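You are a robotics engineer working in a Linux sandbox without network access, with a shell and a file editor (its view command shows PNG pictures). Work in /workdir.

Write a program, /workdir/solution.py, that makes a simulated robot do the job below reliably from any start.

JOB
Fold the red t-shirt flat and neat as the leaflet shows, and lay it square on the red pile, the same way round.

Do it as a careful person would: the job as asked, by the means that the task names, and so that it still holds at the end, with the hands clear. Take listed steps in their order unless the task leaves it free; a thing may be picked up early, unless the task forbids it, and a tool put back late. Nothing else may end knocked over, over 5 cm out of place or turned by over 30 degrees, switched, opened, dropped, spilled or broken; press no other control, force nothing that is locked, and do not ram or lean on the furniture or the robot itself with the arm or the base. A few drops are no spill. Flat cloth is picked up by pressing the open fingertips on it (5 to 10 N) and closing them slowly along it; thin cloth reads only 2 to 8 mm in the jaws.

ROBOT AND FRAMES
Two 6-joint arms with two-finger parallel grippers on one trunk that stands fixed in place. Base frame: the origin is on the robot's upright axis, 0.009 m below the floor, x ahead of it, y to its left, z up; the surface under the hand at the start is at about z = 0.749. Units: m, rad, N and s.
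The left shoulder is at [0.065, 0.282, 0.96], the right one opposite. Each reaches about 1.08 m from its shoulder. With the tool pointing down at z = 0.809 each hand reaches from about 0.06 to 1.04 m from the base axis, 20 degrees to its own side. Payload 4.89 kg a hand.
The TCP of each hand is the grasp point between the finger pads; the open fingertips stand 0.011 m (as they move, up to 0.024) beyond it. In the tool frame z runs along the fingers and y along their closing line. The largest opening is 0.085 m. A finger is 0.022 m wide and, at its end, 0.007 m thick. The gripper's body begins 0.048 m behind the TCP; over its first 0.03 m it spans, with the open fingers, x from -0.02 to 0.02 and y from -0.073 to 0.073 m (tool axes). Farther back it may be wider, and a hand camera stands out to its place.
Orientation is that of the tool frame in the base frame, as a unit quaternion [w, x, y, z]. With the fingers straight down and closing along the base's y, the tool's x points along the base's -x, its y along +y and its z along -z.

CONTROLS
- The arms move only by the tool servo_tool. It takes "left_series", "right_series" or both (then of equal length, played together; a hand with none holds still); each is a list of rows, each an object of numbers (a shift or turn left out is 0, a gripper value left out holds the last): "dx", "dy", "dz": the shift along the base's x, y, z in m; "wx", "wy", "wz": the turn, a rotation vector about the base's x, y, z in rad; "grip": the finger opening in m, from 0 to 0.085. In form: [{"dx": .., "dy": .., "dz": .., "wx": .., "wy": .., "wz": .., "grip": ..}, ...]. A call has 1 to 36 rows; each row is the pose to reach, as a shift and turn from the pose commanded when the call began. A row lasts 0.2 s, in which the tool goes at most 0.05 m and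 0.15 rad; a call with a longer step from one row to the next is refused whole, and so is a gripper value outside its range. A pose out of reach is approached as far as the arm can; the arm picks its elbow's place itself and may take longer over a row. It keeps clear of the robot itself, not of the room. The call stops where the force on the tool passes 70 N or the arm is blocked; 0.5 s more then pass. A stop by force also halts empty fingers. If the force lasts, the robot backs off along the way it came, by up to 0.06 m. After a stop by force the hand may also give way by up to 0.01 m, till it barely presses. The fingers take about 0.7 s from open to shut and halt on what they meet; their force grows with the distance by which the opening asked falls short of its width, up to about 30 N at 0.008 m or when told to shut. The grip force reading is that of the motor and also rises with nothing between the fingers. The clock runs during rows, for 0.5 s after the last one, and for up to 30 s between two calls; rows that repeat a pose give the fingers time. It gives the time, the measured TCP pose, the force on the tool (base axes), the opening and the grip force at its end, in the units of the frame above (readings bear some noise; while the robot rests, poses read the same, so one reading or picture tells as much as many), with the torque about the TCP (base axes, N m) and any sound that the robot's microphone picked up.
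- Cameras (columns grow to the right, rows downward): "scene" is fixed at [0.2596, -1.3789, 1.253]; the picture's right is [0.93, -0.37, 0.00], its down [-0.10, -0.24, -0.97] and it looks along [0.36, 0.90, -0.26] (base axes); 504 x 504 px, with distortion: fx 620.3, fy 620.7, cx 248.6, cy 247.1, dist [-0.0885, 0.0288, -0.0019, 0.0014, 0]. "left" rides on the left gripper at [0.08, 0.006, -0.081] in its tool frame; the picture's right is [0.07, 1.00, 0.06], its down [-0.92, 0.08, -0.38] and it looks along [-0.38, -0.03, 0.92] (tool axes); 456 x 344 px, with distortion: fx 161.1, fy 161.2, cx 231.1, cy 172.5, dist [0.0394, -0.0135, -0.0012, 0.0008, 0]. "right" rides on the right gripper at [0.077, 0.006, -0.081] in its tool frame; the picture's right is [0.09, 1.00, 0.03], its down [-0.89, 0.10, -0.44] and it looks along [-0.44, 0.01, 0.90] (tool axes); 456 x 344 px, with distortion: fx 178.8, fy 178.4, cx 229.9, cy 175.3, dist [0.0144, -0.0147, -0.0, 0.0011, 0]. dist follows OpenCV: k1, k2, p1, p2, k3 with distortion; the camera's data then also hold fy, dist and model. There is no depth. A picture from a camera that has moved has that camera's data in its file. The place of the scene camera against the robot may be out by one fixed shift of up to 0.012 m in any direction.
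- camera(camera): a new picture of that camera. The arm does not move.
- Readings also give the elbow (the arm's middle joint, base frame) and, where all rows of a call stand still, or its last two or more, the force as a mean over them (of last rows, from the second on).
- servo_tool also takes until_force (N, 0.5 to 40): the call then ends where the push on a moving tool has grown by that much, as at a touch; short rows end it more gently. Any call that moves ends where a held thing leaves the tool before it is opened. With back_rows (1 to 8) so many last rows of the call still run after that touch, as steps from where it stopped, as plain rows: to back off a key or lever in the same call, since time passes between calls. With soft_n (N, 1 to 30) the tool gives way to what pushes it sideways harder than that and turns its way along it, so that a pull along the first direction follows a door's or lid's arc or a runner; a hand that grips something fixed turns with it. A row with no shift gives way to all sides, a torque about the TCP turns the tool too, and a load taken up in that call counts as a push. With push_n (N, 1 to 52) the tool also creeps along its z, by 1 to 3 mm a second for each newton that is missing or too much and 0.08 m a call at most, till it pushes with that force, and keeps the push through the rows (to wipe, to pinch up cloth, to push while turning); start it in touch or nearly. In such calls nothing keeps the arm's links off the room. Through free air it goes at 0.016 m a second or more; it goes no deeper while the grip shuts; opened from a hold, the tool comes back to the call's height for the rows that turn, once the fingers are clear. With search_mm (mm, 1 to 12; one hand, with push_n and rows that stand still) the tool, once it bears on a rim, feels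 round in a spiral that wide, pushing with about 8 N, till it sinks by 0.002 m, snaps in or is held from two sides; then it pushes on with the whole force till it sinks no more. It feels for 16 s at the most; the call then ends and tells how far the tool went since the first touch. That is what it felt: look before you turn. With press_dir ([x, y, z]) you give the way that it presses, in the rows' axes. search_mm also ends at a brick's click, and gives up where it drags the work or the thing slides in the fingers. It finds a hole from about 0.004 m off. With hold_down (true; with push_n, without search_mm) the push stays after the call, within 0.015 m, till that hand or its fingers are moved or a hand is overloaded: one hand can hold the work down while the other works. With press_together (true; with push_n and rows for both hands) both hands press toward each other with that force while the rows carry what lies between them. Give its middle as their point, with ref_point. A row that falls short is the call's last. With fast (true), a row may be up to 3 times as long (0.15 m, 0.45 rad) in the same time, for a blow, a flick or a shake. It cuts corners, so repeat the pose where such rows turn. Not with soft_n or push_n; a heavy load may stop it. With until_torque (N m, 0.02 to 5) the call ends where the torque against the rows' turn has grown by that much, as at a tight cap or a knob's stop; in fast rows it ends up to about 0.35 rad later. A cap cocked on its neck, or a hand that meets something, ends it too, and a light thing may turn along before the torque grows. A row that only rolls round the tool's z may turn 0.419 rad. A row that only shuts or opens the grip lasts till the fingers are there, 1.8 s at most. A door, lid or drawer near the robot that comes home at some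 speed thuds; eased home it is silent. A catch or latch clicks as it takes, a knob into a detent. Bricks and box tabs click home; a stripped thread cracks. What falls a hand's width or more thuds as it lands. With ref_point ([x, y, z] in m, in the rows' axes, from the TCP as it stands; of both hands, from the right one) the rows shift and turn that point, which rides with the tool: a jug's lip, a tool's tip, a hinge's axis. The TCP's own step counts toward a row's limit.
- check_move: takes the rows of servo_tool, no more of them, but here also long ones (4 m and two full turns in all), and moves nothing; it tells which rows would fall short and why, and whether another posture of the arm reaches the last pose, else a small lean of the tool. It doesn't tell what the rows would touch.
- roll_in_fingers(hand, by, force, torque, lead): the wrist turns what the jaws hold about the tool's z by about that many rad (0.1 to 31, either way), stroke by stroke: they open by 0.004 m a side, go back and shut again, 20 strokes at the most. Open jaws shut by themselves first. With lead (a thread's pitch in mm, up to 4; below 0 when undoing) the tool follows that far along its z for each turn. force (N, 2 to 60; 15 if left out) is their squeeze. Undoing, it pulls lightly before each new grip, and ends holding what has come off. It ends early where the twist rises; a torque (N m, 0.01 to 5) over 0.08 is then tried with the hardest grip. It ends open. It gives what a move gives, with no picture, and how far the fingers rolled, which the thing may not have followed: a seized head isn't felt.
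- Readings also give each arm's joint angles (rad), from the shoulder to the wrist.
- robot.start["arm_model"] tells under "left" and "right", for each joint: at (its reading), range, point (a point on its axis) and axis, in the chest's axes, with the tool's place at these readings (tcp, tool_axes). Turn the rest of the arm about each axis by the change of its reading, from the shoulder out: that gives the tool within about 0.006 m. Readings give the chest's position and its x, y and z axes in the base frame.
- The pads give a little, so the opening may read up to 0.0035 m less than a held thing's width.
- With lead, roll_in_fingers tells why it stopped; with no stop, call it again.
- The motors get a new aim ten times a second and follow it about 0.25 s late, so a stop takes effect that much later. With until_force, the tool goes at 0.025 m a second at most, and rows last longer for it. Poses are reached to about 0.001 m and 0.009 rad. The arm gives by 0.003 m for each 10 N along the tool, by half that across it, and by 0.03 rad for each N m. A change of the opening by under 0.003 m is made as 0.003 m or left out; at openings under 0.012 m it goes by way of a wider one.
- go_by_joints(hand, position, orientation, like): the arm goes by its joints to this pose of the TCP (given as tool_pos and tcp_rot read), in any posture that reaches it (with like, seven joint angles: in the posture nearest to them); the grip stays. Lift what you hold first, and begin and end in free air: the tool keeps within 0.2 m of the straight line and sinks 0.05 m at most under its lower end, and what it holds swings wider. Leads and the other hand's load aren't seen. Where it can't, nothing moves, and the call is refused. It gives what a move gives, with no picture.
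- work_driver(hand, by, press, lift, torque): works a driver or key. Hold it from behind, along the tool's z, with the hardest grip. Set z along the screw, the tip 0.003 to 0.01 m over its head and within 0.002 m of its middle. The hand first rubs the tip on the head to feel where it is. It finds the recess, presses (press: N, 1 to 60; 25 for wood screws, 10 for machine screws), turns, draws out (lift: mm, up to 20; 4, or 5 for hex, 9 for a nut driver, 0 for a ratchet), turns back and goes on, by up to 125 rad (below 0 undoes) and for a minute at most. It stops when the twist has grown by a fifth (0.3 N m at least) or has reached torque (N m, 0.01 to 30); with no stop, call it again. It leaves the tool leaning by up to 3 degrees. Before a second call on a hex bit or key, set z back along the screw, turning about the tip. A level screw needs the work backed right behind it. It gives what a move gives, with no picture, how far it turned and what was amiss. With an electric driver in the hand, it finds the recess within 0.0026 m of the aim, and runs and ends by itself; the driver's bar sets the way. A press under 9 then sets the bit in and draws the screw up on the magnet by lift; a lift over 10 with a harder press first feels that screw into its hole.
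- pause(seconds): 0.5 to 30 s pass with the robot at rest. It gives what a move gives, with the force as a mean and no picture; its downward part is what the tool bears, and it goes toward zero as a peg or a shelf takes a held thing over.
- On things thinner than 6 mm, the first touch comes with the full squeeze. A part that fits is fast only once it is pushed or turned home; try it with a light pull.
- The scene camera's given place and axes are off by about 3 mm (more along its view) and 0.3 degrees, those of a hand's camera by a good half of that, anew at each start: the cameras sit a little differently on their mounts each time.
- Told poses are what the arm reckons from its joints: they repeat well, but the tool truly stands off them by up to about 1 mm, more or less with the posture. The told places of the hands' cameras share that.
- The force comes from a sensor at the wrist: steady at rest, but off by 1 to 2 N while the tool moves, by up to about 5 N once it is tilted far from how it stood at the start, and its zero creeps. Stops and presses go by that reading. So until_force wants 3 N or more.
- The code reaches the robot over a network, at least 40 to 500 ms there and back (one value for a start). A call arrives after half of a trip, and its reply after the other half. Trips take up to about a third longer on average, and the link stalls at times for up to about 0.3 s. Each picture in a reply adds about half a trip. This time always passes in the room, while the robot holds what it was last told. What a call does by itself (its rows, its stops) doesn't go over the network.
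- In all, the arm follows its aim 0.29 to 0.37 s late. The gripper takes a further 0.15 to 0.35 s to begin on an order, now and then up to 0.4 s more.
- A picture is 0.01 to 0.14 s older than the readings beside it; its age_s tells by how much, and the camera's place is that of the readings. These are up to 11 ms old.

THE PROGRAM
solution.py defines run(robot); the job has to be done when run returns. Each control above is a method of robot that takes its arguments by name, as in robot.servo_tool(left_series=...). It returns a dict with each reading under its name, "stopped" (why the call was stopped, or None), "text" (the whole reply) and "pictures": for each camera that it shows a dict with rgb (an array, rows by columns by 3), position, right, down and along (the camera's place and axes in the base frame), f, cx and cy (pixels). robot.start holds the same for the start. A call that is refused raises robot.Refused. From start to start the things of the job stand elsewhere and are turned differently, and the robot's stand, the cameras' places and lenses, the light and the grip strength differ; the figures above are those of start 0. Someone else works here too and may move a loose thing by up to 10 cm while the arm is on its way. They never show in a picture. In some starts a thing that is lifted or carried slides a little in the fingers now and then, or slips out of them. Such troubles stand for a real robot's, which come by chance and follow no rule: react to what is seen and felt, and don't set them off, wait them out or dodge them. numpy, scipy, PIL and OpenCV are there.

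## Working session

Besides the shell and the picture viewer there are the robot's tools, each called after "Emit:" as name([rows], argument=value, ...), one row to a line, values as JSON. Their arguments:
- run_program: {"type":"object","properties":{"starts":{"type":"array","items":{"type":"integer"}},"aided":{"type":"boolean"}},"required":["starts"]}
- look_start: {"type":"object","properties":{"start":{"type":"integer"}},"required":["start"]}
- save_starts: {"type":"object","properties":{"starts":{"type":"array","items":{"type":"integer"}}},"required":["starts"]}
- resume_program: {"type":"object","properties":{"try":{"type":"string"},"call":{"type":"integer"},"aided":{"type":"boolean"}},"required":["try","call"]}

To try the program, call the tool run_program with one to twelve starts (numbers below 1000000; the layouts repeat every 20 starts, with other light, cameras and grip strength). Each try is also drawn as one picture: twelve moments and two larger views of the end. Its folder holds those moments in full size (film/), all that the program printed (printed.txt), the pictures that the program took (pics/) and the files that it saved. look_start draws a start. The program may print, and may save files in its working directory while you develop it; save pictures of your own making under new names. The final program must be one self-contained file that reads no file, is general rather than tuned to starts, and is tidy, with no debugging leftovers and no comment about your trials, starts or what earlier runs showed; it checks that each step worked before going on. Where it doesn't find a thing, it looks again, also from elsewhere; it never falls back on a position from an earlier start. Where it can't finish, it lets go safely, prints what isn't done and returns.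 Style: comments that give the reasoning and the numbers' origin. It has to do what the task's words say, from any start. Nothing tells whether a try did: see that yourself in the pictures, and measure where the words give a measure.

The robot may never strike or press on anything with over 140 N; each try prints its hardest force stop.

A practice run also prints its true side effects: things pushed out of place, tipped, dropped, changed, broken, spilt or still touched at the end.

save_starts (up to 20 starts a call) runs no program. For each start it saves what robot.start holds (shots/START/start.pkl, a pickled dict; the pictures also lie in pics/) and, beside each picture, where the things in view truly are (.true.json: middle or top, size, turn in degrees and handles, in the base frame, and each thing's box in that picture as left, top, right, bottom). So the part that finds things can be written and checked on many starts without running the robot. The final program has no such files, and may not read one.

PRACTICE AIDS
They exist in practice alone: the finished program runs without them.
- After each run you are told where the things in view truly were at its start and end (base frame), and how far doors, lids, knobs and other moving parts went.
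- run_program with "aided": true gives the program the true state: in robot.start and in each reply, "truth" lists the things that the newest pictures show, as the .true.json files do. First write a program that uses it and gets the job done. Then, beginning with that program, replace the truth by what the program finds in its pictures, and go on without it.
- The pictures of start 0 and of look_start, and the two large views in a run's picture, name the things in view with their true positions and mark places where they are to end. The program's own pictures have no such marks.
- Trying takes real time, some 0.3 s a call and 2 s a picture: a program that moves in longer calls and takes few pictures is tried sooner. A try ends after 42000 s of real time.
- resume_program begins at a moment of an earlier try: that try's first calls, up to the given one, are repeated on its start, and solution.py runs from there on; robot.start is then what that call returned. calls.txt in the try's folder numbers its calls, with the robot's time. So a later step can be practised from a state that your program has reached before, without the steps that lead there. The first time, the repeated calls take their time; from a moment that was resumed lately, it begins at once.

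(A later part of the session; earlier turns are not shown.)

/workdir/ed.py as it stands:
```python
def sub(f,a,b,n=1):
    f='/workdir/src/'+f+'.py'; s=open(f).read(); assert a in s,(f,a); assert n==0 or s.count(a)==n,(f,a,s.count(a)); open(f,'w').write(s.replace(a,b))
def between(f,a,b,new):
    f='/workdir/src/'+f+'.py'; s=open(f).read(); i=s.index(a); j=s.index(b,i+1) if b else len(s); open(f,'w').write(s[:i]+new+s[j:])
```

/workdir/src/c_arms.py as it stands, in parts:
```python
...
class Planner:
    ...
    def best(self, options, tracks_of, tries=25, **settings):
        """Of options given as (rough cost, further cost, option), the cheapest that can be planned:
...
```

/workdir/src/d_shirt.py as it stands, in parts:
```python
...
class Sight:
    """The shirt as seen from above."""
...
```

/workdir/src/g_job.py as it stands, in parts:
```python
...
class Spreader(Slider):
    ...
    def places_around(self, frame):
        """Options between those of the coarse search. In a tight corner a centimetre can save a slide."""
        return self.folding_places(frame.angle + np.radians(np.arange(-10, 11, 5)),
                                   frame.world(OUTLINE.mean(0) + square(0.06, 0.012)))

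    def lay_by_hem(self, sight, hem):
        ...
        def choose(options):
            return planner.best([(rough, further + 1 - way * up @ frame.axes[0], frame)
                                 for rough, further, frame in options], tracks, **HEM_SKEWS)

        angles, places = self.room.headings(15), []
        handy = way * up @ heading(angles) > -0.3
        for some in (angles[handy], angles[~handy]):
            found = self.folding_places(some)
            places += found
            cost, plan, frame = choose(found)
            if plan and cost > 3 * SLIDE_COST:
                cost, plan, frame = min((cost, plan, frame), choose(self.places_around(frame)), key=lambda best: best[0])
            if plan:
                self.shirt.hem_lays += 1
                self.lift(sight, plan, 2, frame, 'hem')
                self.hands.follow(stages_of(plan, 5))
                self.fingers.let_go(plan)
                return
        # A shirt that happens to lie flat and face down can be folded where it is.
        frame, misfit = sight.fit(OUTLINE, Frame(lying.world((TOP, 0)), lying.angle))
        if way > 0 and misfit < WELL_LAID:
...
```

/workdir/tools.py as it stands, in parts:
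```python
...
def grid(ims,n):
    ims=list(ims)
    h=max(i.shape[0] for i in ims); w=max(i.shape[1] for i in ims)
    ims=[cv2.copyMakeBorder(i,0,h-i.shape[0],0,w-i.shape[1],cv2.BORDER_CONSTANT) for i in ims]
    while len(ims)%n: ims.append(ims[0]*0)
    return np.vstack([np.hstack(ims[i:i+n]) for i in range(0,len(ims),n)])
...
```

```bash
cd /workdir && cat src/e_scout.py; cat build.sh mockall.sh; ls
```

```text
# ---------------------------------------------------------------- finding the things

PINCH_OPENING = 0.044
CLOTH_HEIGHT = 0.004           # the level of a flat shirt's rim: two layers


class Scout:
    """Looks and feels, and keeps the room's description up to date."""

    def __init__(self, hands, planner):
        self.hands, self.planner, self.room = hands, planner, hands.room
        self.shirt_at = self.pile_print = self.doubted = None

    def locate(self, pictures, overview):
        """Note where the table, the leaflet, the heap and the pile are. False if one is missing."""
        room = self.room
        shirts = find_shirts(pictures, room.z)
        if len(shirts) < 2:
            return False
        table = find_table([*pictures, overview], room.z, shirts[0])
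        leaflet = find_leaflet([*pictures, overview], room.z, table)
        shirts = find_shirts(pictures, room.z, table)
        if len(shirts) < 2 or not leaflet:
            return False
        room.table, room.leaflet = table, leaflet
        self.shirt_at, room.pile = shirts[0], Frame(shirts[1], table.angle, (0.28, 0.28))
        return True

    def survey(self):
        """Look around from above the leaflet's height till all is found, then feel the heights."""
        hands, room = self.hands, self.room
        pictures = []
        for ahead, aside in ((0.5, 0.22), (0.68, 0.25), (0.95, 0.3), (0.6, 0.6), (1.0, 0.0)):
            hands.go({hand: hands.viewpoint(hand, np.array([ahead, aside * SIDE[hand] - 0.1]), 0.65,
                                            np.array([0.65, 0.3 * SIDE[hand] - 0.05]))[1] for hand in HANDS}, WIDE_OPEN)
            pictures += [hands.picture(hand) for hand in HANDS]
            if len(pictures) > 4:
                overview = hands.robot.camera(camera='scene')['pictures']['scene']
                if self.locate(pictures, overview):
                    break
        else:
            raise GiveUp('the shirt, the pile and the leaflet were not all found')
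        spots = room.spots(0.08)
        apart = np.linalg.norm(spots - self.shirt_at, axis=1)
        room.z = self.feel(spots[apart > 0.3], apart[apart > 0.3], room.z)
        self.locate(pictures, overview)
        room.pile_height = self.feel_pile()
        self.measure_pile()

    def feel(self, spots, dislike, rough_z):
        """The height of the surface, by a touch at the handiest of some spots."""
        tracks = np.array([[[pose_at(spot, rough_z + 0.03, (0, 1))]] for spot in spots])
        cost, plan = self.planner.plan(tracks[np.argmin(self.planner.rough_cost(tracks) + dislike)])
        if cost > IMPOSSIBLE:
            raise GiveUp('the table or the pile is out of reach')
        (hand, (pose,)), = plan.items()
        self.hands.go({hand: pose}, PINCH_OPENING)
        touched = self.hands.follow({hand: [raised(pose, -0.065)]}, 0.002, until_force=4)
        # A leaning finger touches with the corner of its 22 mm wide tip.
        lean = np.linalg.norm(pose[4:])
        z = self.hands.pose[hand][2] + tip_rise(PINCH_OPENING) - 0.011 * np.sin(lean)
        self.hands.follow({hand: [raised(pose, 0.06)]})
        if not touched:
            raise Setback('no surface was felt where one was seen')
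        return z

    def feel_pile(self):
        room = self.room
        return self.feel(room.pile.world([(0, 0), (-0.04, 0)]), [0, 0.1], room.z + room.pile_height) - room.z

    def sight_pile(self, shirt=None):
        """The pile's footprint and print. A shirt that was sighted is left out: close by, the two would merge."""
        room = self.room
        for height, back in ((0.48, 0), (0.6, 0.05), (0.7, 0.15)):
            picture = self.hands.look(room.pile.centre, height, room.pile.centre - back * room.table.axes[0])
            if shirt:
                picture = greyed(picture, shirt.rim, room.z + CLOTH_HEIGHT)
            found = find_pile(picture, room.z + room.pile_height - 0.005, room.pile.centre)
            if found:
                return found
        raise Setback('the pile was not recognised')

    def measure_pile(self, shirt=None):
        self.room.pile, self.pile_print = self.sight_pile(shirt)

    def silhouette(self):
        """The rim of the pile and of what lies on it, in the pile's frame. Each half is seen from
        straight above its side, so that a flap that hangs down there shows as well."""
        room, pile = self.room, self.room.pile
        grid = Grid(pile.centre, 0.28, 0.002)
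        halves = []
        for side in (1, -1):
            picture = self.hands.look(pile.world((0.02, side * pile.size[1] / 2)), 0.42)
            seen, _, _ = cloth_from_above(grid, [picture], room.z + room.pile_height - FOLDED_HEIGHT / 2,
                                          room.table.outside(grid.xy) < -0.005)
            if not seen.any():
                raise Setback('the pile is no longer where it was seen')
            rim = pile.local(grid.outline(ndimage.binary_opening(seen, iterations=2)))
            halves.append(rim[side * rim[:, 1] > 0])
        return np.vstack(halves)

    def pile_has_moved(self, pictures):
        """Whether half of the pile's pizza print is missing from its place, as after a shift of 3 cm."""
        room = self.room
        grid = Grid(room.pile.centre, 0.3, 0.004)
        within = room.table.outside(grid.xy) < -0.06
        _, count, printed = cloth_from_above(grid, pictures, room.z + room.pile_height, within)
        return grid.read((count > 0) & ~printed[0], self.pile_print).mean() > 0.5

    def shirt_in(self, pictures):
        """The shirt in these pictures or None, and places at its rim that they do not show."""
        room = self.room
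        grid = Grid(self.shirt_at, 0.6, 0.002)
        within = (room.table.outside(grid.xy) < 0.03) & (room.leaflet.outside(grid.xy) > 0)
        common, count, printed = cloth_from_above(grid, pictures, room.z + CLOTH_HEIGHT, within)
        common = ndimage.binary_opening(common & (room.pile.outside(grid.xy) > 0.012), iterations=2)
        found = blobs(ndimage.binary_fill_holes(common), 0.012 / grid.cell ** 2)
        if not found:
            return None, []
        mask = max(found, key=np.sum)
        return Sight(grid, mask, printed, room.table), grid.xy[ndimage.binary_dilation(mask, iterations=4) & (count == 0)]

    def sight_shirt(self):
        """The whole shirt, from above and from either side, so that only its footprint counts;
        or None if it is not on the table."""
        hands, table = self.hands, self.room.table
        for target in (self.shirt_at, *table.world([(-0.1, 0.3), (-0.1, 0), (0.15, 0.2)])):
            self.shirt_at = target
            pictures = [hands.look(target, 0.62)]
            sight, unseen = self.shirt_in(pictures)
            if sight:
                break
        else:
            return None
        self.shirt_at = sight.centre
        radius = np.linalg.norm(sight.rim - sight.centre, axis=1).max()
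        for hand in HANDS:
            over = sight.centre + [0, SIDE[hand] * min(radius + 0.03, 0.2)]
            pictures.append(hands.look(sight.centre, min(0.2 + 1.2 * radius, 0.55), over, [hand]))
        if self.pile_has_moved(pictures):
            with contextlib.suppress(Setback):      # the shirt may have fallen across it
                self.measure_pile()
        for _ in range(4):
            sight, unseen = self.shirt_in(pictures)
            if not sight:
                break
            if not len(unseen):
                self.shirt_at = sight.centre
                return sight
            pictures.append(hands.look(unseen[len(unseen) // 2], 0.55))
        raise Setback('the shirt could not be seen whole')

    def check_unmoved(self, sight, poses):
        """A last look by hands that hover over these poses. High folds or the print can mislead so
        close a view, so it is left out when a new sighting has just proved it wrong."""
        if self.doubted and np.abs(sight.depth(self.doubted.rim)).mean() < 0.002:
            return
        if not all(self.still_there(sight, hand, pose[:2]) for hand, pose in poses.items()):
            self.doubted = sight
            raise Setback('the shirt is no longer where it was seen')

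    def still_there(self, sight, hand, spot):
        """Whether the hand's camera shows the cloth around a spot as it was sighted."""
        grid = Grid(spot, 0.3, 0.002)
        colours, shown = grid.draw(self.hands.picture(hand), self.room.z + CLOTH_HEIGHT)
        depth = sight.grid.read(sight.depths, grid.xy)
        bare = shown & (depth < 0) & (self.room.free(grid.xy) > 0)
        if bare.sum() < 1000:
            return True        # the other hand is in the way, and its own camera will tell
        seen = cloth(balanced(colours, bare))
        far = np.linalg.norm(grid.xy - spot, axis=-1)
        inside, beside = (seen[part][np.argsort(far[part])[:400]]
                          for part in (shown & (depth > 0.005), bare & (np.abs(depth + 0.011) < 0.005)))
        # High folds hide some of the table beside the rim, so that test is the milder one.
        return inside.sum() >= 0.9 * inside.size and beside.sum() <= 0.8 * beside.size
#!/bin/bash
cd /workdir/src; cat a_head.py b_vision.py c_arms.py d_shirt.py e_scout.py f_moves.py g_job.py "$@" > ../solution.py; python3 -m py_compile ../solution.py
export OMP_NUM_THREADS=1 OPENBLAS_NUM_THREADS=1; cd /workdir
echo "$@" | xargs -n1 -P2 sh -c 'timeout 500 python3 mock.py $0 > mk/$0.out 2>&1'
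for i in "$@"; do tail -3 mk/$i.out | cut -c1-200; echo '   ' $(grep '>>' mk/m_start$i/log.txt | cut -d' ' -f2 | cut -c1-9) $(grep -m1 '^fit' mk/m_start$i/log.txt|cut -c18-); grep -h 'Trying\|Not done' mk/m_start$i/log.txt | sort | uniq -c | head -3|cut -c1-150; done
S.pkl
SF.pkl
__pycache__
build.sh
cal.py
cfg.py
cfg_lib.py
cfg_toe.py
chain.py
d1.txt
d2.txt
dec.py
derive.py
dry.py
e.py
e1.py
e2.py
e3.py
e4.py
e5.py
ed.py
edges.py
endnum.py
ends.py
ends2.py
endview.py
env.py
far.txt
groups.pkl
hemc.py
hems0.pkl
hems1.pkl
l0.txt
l638.txt
land.py
land2.py
lg.sh
mk
mk_old.txt
mkroom.py
mock.py
mockall.sh
mvs.py
off.py
pics
probes.py
prof.py
queue.txt
rooms.pkl
rooms_old.pkl
roomview.py
runs
sheet.py
shot.py
shots
sights.py
solution.py
src
src_bak1
src_bak10
src_bak11
src_bak2
src_bak3
src_bak4
src_bak5
src_bak6
src_bak7
src_bak8
src_bak9
stands.py
start0
t1.py
t10.py
t11.py
t12.py
t13.py
t14.py
t15.py
t16.py
t17.py
t18.py
t19.py
t1_.py
t2.py
t20.py
t21.py
t22.py
t23.py
t24.py
t25.py
t26.py
t27.py
t28.py
t29.py
t3.py
t30.py
t31.py
t4.py
t5.py
t6.py
t7.py
t8.py
t9.py
t_col.py
t_far.py
t_feas.py
t_fit.py
t_p2.py
t_pile.py
t_rooms.py
t_see.py
t_steps.py
t_survey.py
t_tips.py
tools.py
truth_end.txt
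truths.pkl
v
```

```bash
cd /workdir && python3 - <<'E'
from ed import *
sub('e_scout',"""        return Sight(grid, mask, printed, room.table), grid.xy[ndimage.binary_dilation(mask, iterations=4) & (count == 0)]
""","""        unseen = ndimage.binary_dilation(mask, iterations=4) & (count == 0)
        return Sight(grid, mask, printed, room.table), grid.xy[unseen]
""")
sub('g_job',"""                cost, plan, frame = min((cost, plan, frame), choose(self.places_around(frame)), key=lambda best: best[0])
""","""                finer = choose(self.places_around(frame))
                cost, plan, frame = finer if finer[0] < cost else (cost, plan, frame)
""")
E
./build.sh dev.py x2.py; time ./mockall.sh 0 2 207 638
```

```text
room 0 sim 300 awake 113 cpu 105 on pile [-0.119 -0.102] [0.127 0.102]
    shake_out lay_by_he fold_side fold_side fold_hem SLID fold_hem put_on_pi push_home push_home push_home push_home 0.006 [0.687 0.091] 207.0
room 2 sim 241 awake 84 cpu 84 on pile [-0.12  -0.101] [0.128 0.104]
    shake_out lay_by_he fold_side fold_side fold_hem put_on_pi push_home push_home push_home 0.007 [0.543 0.006] 209.0
room 207 sim 368 awake 141 cpu 110 on pile [-0.118 -0.103] [0.127 0.102]
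    shake_out lay_by_he fold_side fold_side SLID fold_side fold_hem SLID fold_hem put_on_pi SLID put_on_pi push_home push_home push_home 0.006 [ 0.81 -0.196] 245.2
room 638 sim 324 awake 141 cpu 61 on pile [-0.119 -0.102] [0.125 0.102]
    shake_out SLID shake_out lay_by_he fold_side fold_side SLID fold_side fold_hem SLID fold_hem put_on_pi 0.008 [0.814 0.021] 158.2
real	3m14.838s
user	5m49.113s
sys	0m6.436s
```

```bash
cd /workdir && cat mock.py | cut -c1-220
```

```text
"""kinematic stand-in for the robot: python3 mock.py ROOM [START]"""
import sys,os,pickle,time
i=int(sys.argv[1]); st=sys.argv[2] if len(sys.argv)>2 else str(i)
R=pickle.load(open('/workdir/rooms.pkl','rb'))[i]; S0=pickle.load(open('/workdir/shots/2/start.pkl','rb'))
d=f'/workdir/mk/m_start{st}'; os.system(f'rm -rf {d}'); os.makedirs(d); os.chdir(d)
exec(compile(open('/workdir/solution.py').read(),'/workdir/solution.py','exec'))
SEEN=set()
def pf(p,R,y):
    q=pose_from(p,R); q[3]=y+wrap(q[3]-y); return q
def warn(*a):
    f=sys._getframe(2); n=[]
    while f: n.append(f.f_code.co_name); f=f.f_back
    k=(a[0],*[x for x in n if x not in('servo_tool','play','follow','g')][:3])
    if k not in SEEN: SEEN.add(k); builtins.print(*a,*k[1:])
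class Mock:
    class Refused(Exception): pass
    def __init__(s):
        s.start=S0; s.p={h:np.array(S0[h+'_tool_pos']) for h in HANDS}; s.R={h:Rotation.from_quat(np.roll(S0[h+'_tcp_rot'],-1)).as_matrix() for h in HANDS}
        s.w={h:.085 for h in HANDS}; s.f={h:0 for h in HANDS}; s.t=0; s.awake=0; s.hold={}; s.arms={h:Arm(h,S0) for h in HANDS}; s.yaw={h:0 for h in HANDS}
        g=lattice(np.arange(-.3,.3,.003),np.arange(-.3,.3,.003)).reshape(-1,2); poly=OUTLINE[::4].astype('f4')
        s.M=g[[cv2.pointPolygonTest(poly,tuple(q),False)>0 for q in g]]
        v=TOP-s.M[:,0]; s.pr=(v>.103)&(np.abs(s.M[:,1])<(0.2-v)*.44)|(np.abs(v-.235)<.014)&(np.abs(s.M[:,1])<.063); s.up=np.ones(len(s.M),bool); s.lay=np.zeros(len(s.M))
        s.X=Frame(R['heap'][0],R['heap'][1]-np.pi/2).world(s.M*[.3,.42]); s.heap=True; s.up[:]=False
        s.table=Frame(*R['table'],TABLE_SIZE); s.pile=Frame(*R['pile'],(.228,.205)); s.z=R['z']
    def tip(s,h): return s.p[h]+.024*s.R[h][:,2]
    def floor(s,h):
        t=s.tip(h); Rm=np.abs(s.R[h][2]); b=s.z+.06*(s.pile.outside(t)<-.02); on=np.linalg.norm(s.X-t[:2],axis=1).min()<.02
        return b+max(.006*on-Rm[1]*s.w[h]/2,Rm[1]*(s.w[h]/2+.007))+.011*Rm[0]-tip_rise(s.w[h])
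    def reply(s,stopped=None):
        r={'time':round(s.t,1),'stopped':stopped,'text':''}
        for h in HANDS: r.update({h+'_tool_pos':s.p[h].round(4).tolist(),h+'_tcp_rot':np.roll(Rotation.from_matrix(s.R[h]).as_quat(),1).tolist(),h+'_ft_force':[0,0,s.f[h]],h+'_torque':[0,0,0],h+'_width':.0065 if h in s.h
        return r
    def pause(s,seconds): return s.reply()
    def servo_tool(s,left_series=None,right_series=None,fast=False,until_force=None,push_n=None,**k):
        ser={h:x for h,x in (('left',left_series),('right',right_series)) if x}; p0=dict(s.p); R0=dict(s.R); n=len(next(iter(ser.values()))); assert n<=36
        t0={h:s.tip(h) for h in ser}; stop=None; T=s.t
        for j in range(n):
            s.t+=.2
            for h,rows in ser.items():
                r=rows[j]; p=p0[h]+[r.get(c,0) for c in('dx','dy','dz')]; Rm=Rotation.from_rotvec([r.get(c,0) for c in('wx','wy','wz')]).as_matrix()@R0[h]
                m=3 if fast else 1
                if np.linalg.norm(p-s.p[h])>.05*m+.01*bool(push_n) or Rotation.from_matrix(Rm@s.R[h].T).magnitude()>.15*m: raise s.Refused(f'row {j} too long {np.linalg.norm(p-s.p[h])} {Rotation.from_matrix(Rm@s.R[h].T).
                s.p[h],s.R[h]=p,Rm; s.w[h]=r.get('grip',s.w[h]); assert 0<=s.w[h]<=.085
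                if s.tip(h)[2]<s.z+.02 and -.02<s.pile.outside(s.tip(h))<.015:
                    l=s.pile.local(s.tip(h)); ax=np.abs(l).argmax(); mv=-np.sign(l[ax])*s.pile.axes[ax]*(.015-s.pile.outside(s.tip(h))); s.pile.centre+=mv; s.X+=mv
                pen=s.floor(h)-s.tip(h)[2]; s.f[h]=0
                if push_n and s.w[h]>.06 and np.linalg.norm((s.tip(h)-t0[h])[:2])>.005: pen=0
                if push_n or pen>0:
                    s.f[h]=7; s.p[h]=p+[0,0,pen]
                    if until_force: stop='as much as was asked'
                    elif pen>.004 and not push_n: warn('  !! pressed',h,round(pen,3))
            P={h:pf(s.p[h],s.R[h],s.yaw[h]) for h in HANDS}; s.yaw={h:P[h][3] for h in HANDS}; sh={h:s.arms[h].shape(P[h]) for h in HANDS}
            for h in ser:
                if sh[h][1]>.008 or sh[h][2]<-.04: warn('  !! reach',h,j,P[h].round(2),sh[h][1].round(3),sh[h][2].round(3))
            if gap_between(sh['left'][0],sh['right'][0])<-.01: warn('  !! arms',j,gap_between(sh['left'][0],sh['right'][0]).round(3))
            for h in ser:
                dist=np.linalg.norm(s.X-s.tip(h)[:2],axis=1)
                if s.w[h]<.002 and h not in s.hold and s.f[h] and dist.min()<.01: s.hold[h]=None; s.top=0; s.trail=[]
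                if h in s.hold and push_n: s.hold[h]=(s.tip(h)[:2],P[h][3])
            if s.hold:
                mid=np.mean([s.tip(h) for h in s.hold],0); s.top=max(s.top,mid[2]-s.z); s.trail.append(mid)
                if until_force and len(s.hold)==2 and np.linalg.norm(s.tip('left')-s.tip('right'))>.46: stop='as much as was asked'
                if all(s.w[h]>.01 for h in s.hold): s.release()
            if stop: break
        s.t+=.7
        if push_n and all(s.w[h]>.06 for h in ser):
            a=np.mean([t0[h] for h in ser],0)[:2]; b=np.mean([s.tip(h) for h in ser],0)[:2]; h=list(ser)[0]
            if s.pile.outside(a)<0: s.pile.centre+=b-a
            else: s.X=Frame(b,wrap(s.yaw[h]-pf(p0[h],R0[h],0)[3])).world(s.X-a)
        if s.hold or push_n or (not until_force and min(min(s.tip(h)[2],t0[h][2]) for h in ser)<s.z+.04): s.awake+=s.t-T
        return s.reply(stop)
    def release(s):
        A=np.array([v[0] for v in s.hold.values()]); B=np.array([s.tip(h)[:2] for h in s.hold]); tr=np.array(s.trail); a,b=A.mean(0),B.mean(0)
        if s.top>.3:
            back=unit(tr[np.flatnonzero(tr[:,2]>s.z+.2)[-1],:2]-b)
            if s.pile.outside(b)<0:
                u=unit(s.X.mean(0)-a); s.X=Frame(b,angle_of(back)).world(Frame(a,angle_of(u)).local(s.X)*[1,-1]); s.up=~s.up; s.lay=-s.lay
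            elif s.heap:
                l=unit(s.tip('left')[:2]-s.tip('right')[:2]); v=TOP-.16-s.M[:,0]; s.X=b+np.abs(v)[:,None]*back+s.M[:,1:]*l*.95
                s.up=(v<0)^(left_of(back)@l<0); s.lay=s.up*1.; s.heap=False
            else:
                l0=unit(A[0]-A[1]); u=left_of(l0); u*=np.sign((s.X.mean(0)-a)@u); l1=unit(B[0]-B[1]); k=np.linalg.norm(s.X-A[0],axis=1).argmin()
                s.up[:]=s.up[k]^((left_of(u)@l0)*(left_of(back)@l1)<0); s.lay[:]=0
                s.X=b+(s.M[:,:1]+TOP-.025)*back+s.M[:,1:]*np.sign(s.M[k,1])*l1
        elif s.top<.035: s.X=s.X+b-a
        else:
            u=unit(b-a); e=(s.X-(a+b)/2)@u; m=e<0; s.X[m]-=2*e[m,None]*u; s.up[m]=~s.up[m]; s.lay[m]=2*s.lay.max()+1-s.lay[m]
        s.hold={}
    def camera(s,camera):
        s.t+=.3
        h=camera if camera in HANDS else 'left'; p=dict(S0['pictures'][h]); R0=Rotation.from_quat(np.roll(S0[h+'_tcp_rot'],-1)).as_matrix(); D=s.R[h]@R0.T
        p['position']=s.p[h]+D@(np.array(p['position'])-S0[h+'_tool_pos']); p['dist']=[0]*5; p['fy']=p['f']
        for k in('right','down','along'): p[k]=D@p[k]
        u,v=np.meshgrid(np.arange(456),np.arange(344)); ray=((u-p['cx'])/p['f'])[...,None]*p['right']+((v-p['cy'])/p['f'])[...,None]*p['down']+p['along']
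        hit=lambda z:(p['position']+ray*((z-p['position'][2])/np.minimum(ray[...,2:],-1e-3)))[...,:2]
        im=np.full((344,456,3),130,'u1'); q=hit(s.z+.055); im[s.pile.outside(q)<0]=(170,50,50); l=s.pile.local(q); vv=.114-l[...,0]; im[(vv>.103)&(np.abs(l[...,1])<(.2-vv)*.44)]=(230,200,80)
        tex=np.zeros((600,600),'u1'); o=np.argsort(s.lay,kind='stable'); c=np.rint((s.X[o]+[0,1.2])/.004).astype(int); tex[c[:,1],c[:,0]]=1+((s.pr&s.up)*(1+(TOP-s.M[:,0]>.21)))[o]
        q=((hit(s.z+(.07 if s.pile.outside(s.X.mean(0))<0 else .004))+[0,1.2])/.004).astype('f4'); t=cv2.remap(cv2.medianBlur(tex,3),q,None,cv2.INTER_NEAREST); im[t==1]=(170,50,50); im[t==2]=(230,200,80); im[t==3]=(230,2
        p['rgb']=im; return dict(s.reply(),pictures={camera:p})
def survey(self):
    r=self.room; r.z=R['z']; r.table=Frame(*R['table'],TABLE_SIZE); r.leaflet=Frame(*R['leaflet'],LEAFLET_SIZE); r.pile=Frame(*R['pile'],(.23,.21)); r.pile_height=.06; self.shirt_at=np.array(R['heap'][0]); self.measure_p
Scout.survey=survey
REC=[]
_play=Hands.play
def play(self,rows,grip=None,**o):
    r=_play(self,rows,grip,**o); REC.append((sys._getframe(1).f_code.co_name+'/'+sys._getframe(2).f_code.co_name,{h:(np.array([self.pose[h]]) if 'until_force' in o else v) for h,v in rows.items()},self.width('right'))); 
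Hands.play=play
m=Mock(); t0=time.time(); print=log
run(m); builtins.print('room',i,'sim',round(m.t),'awake',round(m.awake),'cpu',round(time.time()-t0),'on pile',m.pile.local(m.X).min(0).round(3),m.pile.local(m.X).max(0).round(3))
pickle.dump(REC,open('rec.pkl','wb'))
```

```bash
cd /workdir && sed -e "s/^m=Mock(); /_ln=Stacker.lies_neatly; _c=[0]\ndef ln(self):\n    _c[0]+=1; r=_ln(self); return r and _c[0]>1\nStacker.lies_neatly=ln\n_rel=Mock.release\ndef rel(s):\n    if len(s.hold)==1:\n        b=s.tip(list(s.hold)[0])[:2]; tr=np.array(s.trail); back=unit(tr[np.flatnonzero(tr[:,2]>s.z+.2)[-1],:2]-b); s.X=Frame(b+.25*back,angle_of(back)).world(s.M*[.9,.3]); s.heap=True; s.up[:]=False; s.hold={}\n    else: _rel(s)\nMock.release=rel\nm=Mock(); /" mock.py > mock_tb.py && (OMP_NUM_THREADS=1 timeout 560 python3 mock_tb.py 2 2tb 2>&1 | tail -8 | cut -c1-200; grep '>>\|Trying\|Not done\|On the' mk/m_start2tb/log.txt | cut -c1-100)
```

```text
room 2 sim 469 awake 173 cpu 169 on pile [-0.119 -0.102] [0.127 0.103]
>> shake_out cpu=1
>> lay_by_hem cpu=20
>> fold_side cpu=68
>> fold_side cpu=69
>> fold_hem cpu=70
>> put_on_pile cpu=71
On the pile: the print is 0 mm off the middle, the cloth juts out by 7 mm.
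>> take_off_pile cpu=83
>> trail cpu=83
>> shake_out cpu=86
>> lay_by_hem cpu=105
>> fold_side cpu=155
>> fold_side cpu=156
>> fold_hem cpu=156
>> put_on_pile cpu=157
On the pile: the print is 2 mm off the middle, the cloth juts out by 7 mm.
>> push_home cpu=168
>> push_home cpu=168
>> push_home cpu=168
```

```bash
cd /workdir && cat src/a_head.py src/b_vision.py src/d_shirt.py
```

```text
"""Fold the red t-shirt as the leaflet shows and lay it on the pile."""
import contextlib
import functools
import itertools

import cv2
import numpy as np
from scipy import ndimage, optimize
from scipy.interpolate import interp1d
from scipy.spatial import cKDTree
from scipy.spatial.transform import Rotation

HANDS = ('left', 'right')
SIDE = {'left': 1, 'right': -1}

# Sizes of the things, in m, as the cameras measure them.
TABLE_SIZE = (0.70, 1.20)
LEAFLET_SIZE = (0.193, 0.42)
LEAFLET_HEIGHT = 0.265
LEAFLET_LEAN = 0.135           # how far its top edge stands behind its foot
ROUGH_TABLE_Z = 0.745          # the task's figure; good to 15 mm, so it is then felt


class Setback(Exception):
    """A step did not work, but looking again and going on may mend it."""


class GiveUp(Exception):
    """The job cannot be finished."""


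# ---------------------------------------------------------------- plane geometry

def unit(v):
    return np.asarray(v, float) / np.linalg.norm(v)


def dot(a, b):
    return np.einsum('...i,...i', a, b)


def heading(angle):
    return np.array([np.cos(angle), np.sin(angle)])


def angle_of(v):
    return np.arctan2(v[1], v[0])


def wrap(angle):
    return (angle + np.pi) % (2 * np.pi) - np.pi


def left_of(v):
    return np.array([-v[1], v[0]])


def lattice(*ranges):
    return np.stack(np.meshgrid(*ranges, indexing='ij'), -1)


def square(half, step):
    """Points that fill a square around the origin."""
    return lattice(*[np.arange(-half, half + step / 2, step)] * 2).reshape(-1, 2)


class Frame:
    """A place and a heading on the table; with a size, the rectangle around it."""

    def __init__(self, centre, angle, size=(0, 0)):
        self.centre = np.array(centre, float)
        self.angle = float(angle)
        self.size = np.array(size, float)
        self.axes = np.array([heading(angle), left_of(heading(angle))])

    def coordinates(self, points):
        points = np.asarray(points)
        x, y = points[..., 0] - self.centre[0], points[..., 1] - self.centre[1]
        return [x * axis[0] + y * axis[1] for axis in self.axes]

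    def local(self, points):
        return np.stack(self.coordinates(points), -1)

    def world(self, points):
        return np.asarray(points) @ self.axes + self.centre

    def outside(self, points):
        """Distance of points from the rectangle, below zero within it."""
        x, y = (np.abs(part) - size / 2 for part, size in zip(self.coordinates(points), self.size))
        return np.where((x > 0) & (y > 0), np.sqrt(x * x + y * y), np.maximum(x, y))

    def corners(self):
        return self.world(self.size / 2 * [[1, 1], [-1, 1], [-1, -1], [1, -1]])


# ---------------------------------------------------------------- pictures

def project(picture, points):
    """Pixel column and row of base-frame points, and whether the picture holds them."""
    axes = np.array([picture['right'], picture['down'], picture['along']], float)
    seen = (points - np.asarray(picture['position'])) @ axes.T
    depth = np.maximum(seen[..., 2], 1e-3)
    x, y = seen[..., 0] / depth, seen[..., 1] / depth
    k1, k2, p1, p2, k3 = picture.get('dist', (0,) * 5)
    r2 = x * x + y * y
    gain = 1 + r2 * (k1 + r2 * (k2 + r2 * k3))
    col = picture['cx'] + picture['f'] * (x * gain + 2 * p1 * x * y + p2 * (r2 + 2 * x * x))
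    row = picture['cy'] + picture.get('fy', picture['f']) * (
        y * gain + p1 * (r2 + 2 * y * y) + 2 * p2 * x * y)
    rows, cols = picture['rgb'].shape[:2]
    # Far off the axis the lens polynomial turns back into the picture.
    steady = 1 + r2 * (3 * k1 + 5 * k2 * r2) > 0.3
    return col, row, steady & (r2 < 5) & (col > 1) & (col < cols - 2) & (row > 1) & (row < rows - 2)


def greyed(picture, rim, z):
    """The picture with a flat thing of this rim painted out."""
    rgb = picture['rgb'].copy()
    pixels = np.transpose(project(picture, np.c_[rim, np.full(len(rim), z)]))
    if pixels[:, 2].any():
        cv2.fillPoly(rgb, [pixels[pixels[:, 2] > 0, :2].round().astype(np.int32)], np.median(rgb, (0, 1)))
    return dict(picture, rgb=rgb)


class Grid:
    """A square of cells on the table, on which pictures are redrawn as seen from above."""

    def __init__(self, centre, half, cell):
        self.origin = np.asarray(centre, float) - half
        self.cell = cell
        steps = np.arange(int(2 * half / cell))
        self.xy = self.place(np.stack(np.meshgrid(steps, steps), -1))

    def place(self, pixels):
        return self.origin + np.asarray(pixels) * self.cell

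    def read(self, image, points):
        pixels = np.rint((points - self.origin) / self.cell).astype(int).clip(0, len(image) - 1)
        return image[pixels[..., 1], pixels[..., 0]]

    def draw(self, picture, z):
        """The picture's colours on the plane at height z, and which cells it truly shows."""
        points = np.dstack([self.xy, np.full(self.xy.shape[:2], z)])
        col, row, shown = project(picture, points)
        col, row = (np.where(shown, m, 0).astype(np.float32) for m in (col, row))
        if 'hidden' in picture:
            shown &= cv2.remap(picture['hidden'], col, row, cv2.INTER_NEAREST) == 0
        return cv2.remap(picture['rgb'].astype(np.float32), col, row, cv2.INTER_LINEAR), shown

    def outline(self, mask):
        """The rim of a blob, anticlockwise, in steps of 2 mm."""
        rims, _ = cv2.findContours(mask.astype(np.uint8), cv2.RETR_EXTERNAL, cv2.CHAIN_APPROX_NONE)
        rim = max(rims, key=cv2.contourArea)
        if cv2.contourArea(rim, oriented=True) < 0:
            rim = rim[::-1]
        return resample(ndimage.gaussian_filter1d(self.place(rim[:, 0]), 1.2, axis=0, mode='wrap'))


RIM_STEP = 0.002


def resample(polygon):
    closed = np.vstack([polygon, polygon[:1]])
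    run = np.r_[0, np.cumsum(np.linalg.norm(np.diff(closed, axis=0), axis=1))]
    at = np.arange(0, run[-1] - RIM_STEP / 2, RIM_STEP)
    return np.stack([np.interp(at, run, closed[:, k]) for k in (0, 1)], 1)


def balanced(colours, where):
    """Colours divided by the table's own grey, which takes out each camera's cast."""
    sample = colours[where] + 1
    ratio = sample[:, 0] / sample[:, 1]
    return (colours + 1) / np.median(sample[ratio <= 1.15 * np.percentile(ratio, 15)], axis=0)


def cloth(colours):
    """Where a shirt is. Its excess of red is 0.35 to 0.6 and that of grey things about 0, in
    light or shade; a pixel that is half shirt and half table has 0.2."""
    red, weakest = colours[..., 0], colours[..., 1:].min(-1)
    return (red - weakest) / (red + weakest) > 0.21


def yellow(colours, on_cloth):
    """Where the pizza print is: its hue lies 15 to 35 degrees from the cloth's toward yellow."""
    red, green, blue = np.moveaxis(colours, -1, 0)
    hue = np.degrees(np.arctan2(np.sqrt(3) * (green - blue), 2 * red - green - blue))
    return ndimage.binary_opening(on_cloth & (hue > np.median(hue[on_cloth]) + 11))


def pale(colours, on_cloth):
    """Where lettering and cheese are: nearly as bright as the table, and far brighter than the cloth."""
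    green = colours[..., 1]
    inside = ndimage.binary_erosion(ndimage.binary_fill_holes(on_cloth), iterations=3)
    return ndimage.binary_opening(inside & (green > max(0.8, 1.7 * np.median(green[on_cloth]))))


def cloth_from_above(grid, pictures, z, within):
    """Cells that are cloth in every picture that shows them, how many do, and where any shows print.

    What stands above the plane is drawn in a different place by each picture, so the
    common part is the footprint.
    """
    common = within.copy()
    count = np.zeros(within.shape, int)
    printed = np.zeros((2, *within.shape), bool)
    for picture in pictures:
        colours, shown = grid.draw(picture, z)
        if (shown & within).sum() > 500:
            colours = balanced(colours, shown & within)
            on_cloth = cloth(colours) & shown & within
            common &= ndimage.binary_fill_holes(on_cloth) | ~shown
            count += shown
            if on_cloth.any():
                printed |= [yellow(colours, on_cloth), pale(colours, on_cloth)]
    return common & (count > 0), count, printed


def blobs(mask, least):
    labels, n = ndimage.label(mask)
    sizes = np.bincount(labels.ravel())
    return [labels == k for k in range(1, n + 1) if sizes[k] >= least]


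def edge_tensor(grid, pictures, z):
    """Strength and direction of edges on the plane z, as a mean over the pictures.

    Edges that truly lie at this height coincide and add up. Each counts as 1 at most, so
    that a faint rim weighs as much as black print.
    """
    total, count = 0, 0
    for picture in pictures:
        colours, shown = grid.draw(picture, z)
        shown = ndimage.binary_erosion(shown, iterations=4)
        level = cv2.GaussianBlur(np.log(colours + 10), (0, 0), 1.0)
        gy, gx = np.gradient(level, axis=(0, 1))
        tensor = np.stack([(gx * gx).sum(-1), (gx * gy).sum(-1), (gy * gy).sum(-1)], -1)
        tensor /= (tensor[..., 0] + tensor[..., 2] + 0.03 ** 2)[..., None]
        total = total + tensor * shown[..., None]
        count = count + shown
    return (total / np.maximum(count, 2)[..., None]).astype(np.float32)


def edges_across(tensor, angle):
    """How much more the edges run across this heading than along it."""
    return (tensor[..., 0] - tensor[..., 2]) * np.cos(2 * angle) + 2 * tensor[..., 1] * np.sin(2 * angle)


def find_table(pictures, z, on_table):
    """The table's rectangle: of those around a point on it, the one with most edge under its rim.

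    Its first axis is the short one and points away from the robot.
    """
    grid = Grid(on_table, 1.1, 0.005)
    tensor = edge_tensor(grid, pictures, z)
    steps = np.arange(-220, 221) * grid.cell
    deep, wide = np.rint(np.array(TABLE_SIZE) / 2 / grid.cell).astype(int)
    cells = lattice(steps, steps)
    around_point = (np.abs(cells) < np.array(TABLE_SIZE) / 2 - 0.05).all(-1)

    def best_at(angle):
        frame = Frame(on_table, angle)
        across = edges_across(grid.read(tensor, frame.world(cells)), angle)
        long_rim = ndimage.uniform_filter1d(across, 2 * wide, axis=1) * wide
        short_rim = -ndimage.uniform_filter1d(across, 2 * deep, axis=0) * deep
        score = (np.roll(long_rim, deep, 0) + np.roll(long_rim, -deep, 0)
                 + np.roll(short_rim, wide, 1) + np.roll(short_rim, -wide, 1)) * around_point
        k = np.unravel_index(score.argmax(), score.shape)
        return score[k], angle, frame.world(cells[k])

    rough = max(best_at(a)[:2] for a in np.radians(np.arange(-90, 90, 1.5)))[1]
    _, angle, centre = max((best_at(rough + a) for a in np.radians(np.arange(-1, 1.1, 0.25))),
                           key=lambda found: found[0])
    return Frame(centre, angle if heading(angle) @ centre > 0 else wrap(angle + np.pi), TABLE_SIZE)


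def bare_table(grid, pictures, z, table):
    """Cells that most pictures show as smooth and of the table's grey."""
    within = table.outside(grid.xy) < -0.01
    votes = np.zeros(within.shape)
    for picture in pictures:
        colours, shown = grid.draw(picture, z)
        if (shown & within).mean() > 0.3 * within.mean():
            level = np.log(cv2.GaussianBlur(balanced(colours, shown & within), (0, 0), 0.8))
            spread = cv2.morphologyEx(level, cv2.MORPH_GRADIENT, np.ones((7, 7))).max(-1)
            plain = shown & (spread < 0.16) & (np.abs(level).max(-1) < 0.3)
            plain = ndimage.binary_dilation(ndimage.binary_opening(plain, iterations=4), np.ones((7, 7)))
            votes += shown * (plain - 0.45)
    return votes >= 0


def find_leaflet(pictures, z, table):
    """The leaflet's footprint, its first axis pointing from its face to its back, or None.

    It stands where neither bare table nor cloth is seen; the four edges of its leaning face
    then fix it.
    """
    grid = Grid(table.centre, 0.75, 0.005)
    within = table.outside(grid.xy) < 0
    shirts = ndimage.binary_opening(cloth_from_above(grid, pictures, z, within)[0], iterations=8)
    covered = within & ~bare_table(grid, pictures, z, table) & ~ndimage.binary_dilation(shirts, iterations=5)
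    levels = np.linspace(0, 1, 7)
    tensors = [edge_tensor(grid, pictures, z + f * LEAFLET_HEIGHT) for f in levels]
    depth, width = LEAFLET_SIZE
    along = np.linspace(-0.48, 0.48, 15) * width
    area = lattice(np.linspace(-0.45, 0.3, 5) * depth, along[::2]).reshape(-1, 2)
    centres = grid.xy[ndimage.uniform_filter(covered.astype(float), 25) > 0.7]
    best = (0, None)
    for angle in np.radians(np.arange(0, 360, 2.5)):
        turn = Frame((0, 0), angle)
        cover = grid.read(covered, centres[:, None] + turn.world(area)).mean(1)
        likely, score = centres[cover > 0.75], 30 * cover[cover > 0.75]
        if not len(likely):
            continue
        for f, tensor in zip(levels, tensors):
            back = f * LEAFLET_LEAN - depth / 2
            if f in (0, 1):
                offsets, strength = [(back, a) for a in along], edges_across(tensor, angle)
            else:
                offsets, strength = [(back, -width / 2), (back, width / 2)], tensor[..., 0] + tensor[..., 2]
            score += grid.read(strength, likely[:, None] + turn.world(offsets)).sum(1)
        if score.max() > best[0]:
            best = (score.max(), Frame(likely[score.argmax()], angle, LEAFLET_SIZE))
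    return best[1]


def find_shirts(pictures, z, table=None):
    """Rough middles of the two largest masses of cloth, the pile last: it shows the whole print.

    Until the table is known, two pictures must agree, which rules out red things in the room.
    """
    grid = Grid((0.75, 0), 0.9, 0.004)
    if table:
        within, agreeing = table.outside(grid.xy) < 0.02, 1
    else:
        within, agreeing = (grid.xy[..., 0] > 0.2) & (np.linalg.norm(grid.xy, axis=-1) < 1.35), 2
    common, count, printed = cloth_from_above(grid, pictures, z + 0.02, within)
    found = blobs(ndimage.binary_opening(common & (count >= agreeing), iterations=4), 0.014 / grid.cell ** 2)
    found = sorted(sorted(found, key=np.sum)[-2:], key=lambda blob: printed[:, blob].mean())
    return [grid.xy[blob].mean(0) for blob in found]



# ---------------------------------------------------------------- the shirt in the pictures
#
# The shirt's frame has its origin in the middle of the body and its first axis toward the
# collar. The outline was measured on the shirt lying flat.

LENGTH, HALF_WIDTH = 0.486, 0.171
TOP = LENGTH / 2
HALF_OUTLINE = np.array([(-TOP, HALF_WIDTH),                 # corner of the hem
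                         (TOP - 0.197, HALF_WIDTH),          # armpit
                         (TOP - 0.197, 0.218),               # lower corner of the cuff
                         (TOP - 0.117, 0.264),               # upper corner of the cuff
                         (TOP - 0.050, 0.150),               # shoulder
                         (TOP, 0.050),                       # side of the collar
                         (TOP - 0.008, 0.025)])              # back of the neck
OUTLINE = resample(np.vstack([HALF_OUTLINE, HALF_OUTLINE[::-1] * [1, -1]]))
SHIRT_AREA = cv2.contourArea(OUTLINE.astype(np.float32))
FOLDED_SIZE = (0.228, 0.2)     # half the length less what the crease takes up; the leaflet's width
FOLDED_HEIGHT = 0.025
TAPER = 0.025


def crease(along):
    """How far a side crease lies from the middle. The creases close in toward the hem, because the
    narrow flaps there unroll by some 2 cm when the folded shirt is turned over."""
    return 0.098 + TAPER * along


def folded_outline(sides, halved=False):
    """The outline with these sides (1: left, -1: right) folded in, and the hem up if halved."""
    along, across = OUTLINE.T
    for side in sides:
        across = side * np.minimum(side * across, crease(along.clip(0) if halved else along))
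    # The hem fills in a part of the shoulders' slope.
    return resample(np.c_[(along + 0.018).clip(0.007, TOP) if halved else along, across])


def sleeveless(points):
    """An outline cut off at the shoulders: a sleeve that lies turned in is folded away just as well."""
    widest = np.where(points[:, 0] > 0, HALF_OUTLINE[4, 1], np.inf)
    return np.c_[points[:, 0], points[:, 1].clip(-widest, widest)]


SPECK = 150                    # cells; the pizza covers some 1400 and the lettering 1100


class Sight:
    """The shirt as seen from above."""

    def __init__(self, grid, mask, printed, table):
        self.grid, self.mask, self.table = grid, mask, table
        self.rim = grid.outline(mask)
        self.centre = grid.xy[mask].mean(0)
        self.area = mask.sum() * grid.cell ** 2
        self.depths = grid.cell * np.where(mask, ndimage.distance_transform_edt(mask) - 0.5,
                                           0.5 - ndimage.distance_transform_edt(~mask))
        pizza, bright = printed & (self.depths > -0.015)
        self.pizza, self.letters = grid.xy[pizza], grid.xy[bright & ~ndimage.binary_dilation(pizza, iterations=5)]

    def depth(self, points):
        """How far points lie inside the rim."""
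        pixels = (np.atleast_2d(points) - self.grid.origin) / self.grid.cell
        return ndimage.map_coordinates(self.depths, pixels.T[::-1], order=1, mode='nearest')

    def on_table(self, points):
        """Where the rim can be trusted: what hangs over the table's edge does not show from above."""
        return self.table.outside(points) < -0.012

    def edge(self, point, outward):
        """Where the line through a point leaves the cloth, as near that point as it does."""
        steps = np.arange(-0.08, 0.08, 0.001)
        inside = self.depth(point + steps[:, None] * outward) > 0
        leaves = steps[:-1][inside[:-1] & ~inside[1:]]
        if not len(leaves):
            raise Setback('an edge of the shirt is not where it should be')
        return point + leaves[np.abs(leaves).argmin()] * outward

    def corners(self, degrees, arm=0.026):
        """Where the rim juts out with less than this angle: its index there, the angle, and the
        direction into the cloth."""
        steps = round(arm / RIM_STEP)
        ahead, behind = (np.roll(self.rim, k, 0) - self.rim for k in (-steps, steps))
        angles = (angle_of(behind.T) - angle_of(ahead.T)) % (2 * np.pi)
        sharpest = angles == ndimage.minimum_filter1d(angles, 2 * steps + 1, mode='wrap')
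        return [(k, angles[k], heading(angle_of(ahead[k]) + angles[k] / 2))
                for k in np.flatnonzero(sharpest & (angles < np.radians(degrees)))]

    def hem(self):
        """The two corners of the hem, or None: a straight edge as long as the shirt is wide,
        from which both sides leave at right angles, with cloth all the way between them."""
        best = (1, None)
        body = lattice(np.linspace(-0.13, 0.13, 27), np.linspace(0.03, 0.14, 12)).reshape(-1, 2)
        for (first, *_), (second, *_) in itertools.permutations(self.corners(142, 0.04), 2):
            rim = np.roll(self.rim, -first, 0)
            last = (second - first) % len(rim)
            edge = Frame(rim[0], angle_of(rim[last] - rim[0]))
            along, inward = edge.coordinates(rim)
            # Seen from the true hem, the shirt ends 0.15 m beyond the pizza at most.
            beyond = inward.max() - np.median(edge.coordinates(self.pizza)[1]) if len(self.pizza) > SPECK else 0
            if last + 90 < len(rim) and beyond < 0.185:
                width = along[last]
                sides = np.r_[along[-45:], along[last:last + 45] - width]
                flaw = max(abs(width - 2 * HALF_WIDTH + 0.015) / 0.05, np.abs(inward[:last]).max() / 0.04,
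                           np.abs(sides).max() / 0.04, 0.06 / max(min(inward[-45], inward[last + 45]), 1e-3))
                if flaw < best[0] and (self.depth(edge.world(body + (width / 2, 0))) > 0).mean() > 0.985:
                    best = (flaw, rim[[0, last]])
        return best[1]

    def shows_front(self, up):
        """Whether the front lies on top at the hem, from which `up` points away.

        A collar end that has flopped over onto the back may show the lettering too, but with
        the pizza nearer the hem.
        """
        return len(self.letters) > SPECK and (self.pizza @ up < np.median(self.letters @ up)).sum() < 4 * SPECK

    def fit(self, outline, guess):
        """The shirt's frame if it has this outline, and the worst misfit either way."""
        def on_table(points):
            return points[self.on_table(frame.world(points))]

        body, frame = sleeveless(outline), guess
        shift = self.rim[self.on_table(self.rim)].mean(0) - guess.world(on_table(outline).mean(0))
        frame = Frame(guess.centre + shift, guess.angle)
        for scale in (0.02, 0.004):
            firm = on_table(outline[(body == outline).all(1)][::3])
            place = optimize.least_squares(lambda place: self.depth(Frame(place[:2], place[2]).world(firm)),
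                                           np.r_[frame.centre, frame.angle],
                                           loss='cauchy', f_scale=scale, x_scale=(1, 1, 5)).x
            frame = Frame(place[:2], place[2])
        seen = sleeveless(frame.local(self.rim))
        return frame, max(cKDTree(one).query(on_table(other))[0].max() for one, other in ((body, seen), (seen, body)))


def find_pile(picture, z, near):
    """The pile's footprint, its first axis toward the collar, and the cells of its print; or None.

    The pizza slice points away from the collar, so its cells are skewed that way.
    """
    grid = Grid(near, 0.34, 0.002)
    colours, shown = grid.draw(picture, z)
    if shown.mean() < 0.2:
        return None
    colours = balanced(colours, shown)
    red = ndimage.binary_opening(cloth(colours) & shown, iterations=2)
    found = blobs(ndimage.binary_opening(ndimage.binary_fill_holes(red), iterations=6), 0.035 / grid.cell ** 2)
    for blob in sorted(found, key=lambda blob: np.linalg.norm(grid.xy[blob].mean(0) - near))[:1]:
        slices = blobs(ndimage.binary_fill_holes(yellow(colours, red & blob)), 0.002 / grid.cell ** 2)
        centre, size, degrees = cv2.minAreaRect(grid.xy[blob].astype(np.float32))
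        if slices and max(size) < 0.31 and shown[ndimage.binary_dilation(blob, iterations=3)].all():
            cells = grid.xy[max(slices, key=np.sum)]
            quarter = min(range(4), key=lambda k: np.mean(
                ((cells - cells.mean(0)) @ heading(np.radians(degrees + 90 * k))) ** 3))
            return Frame(centre, wrap(np.radians(degrees + 90 * quarter)), np.roll(size, quarter)), cells
    return None
```

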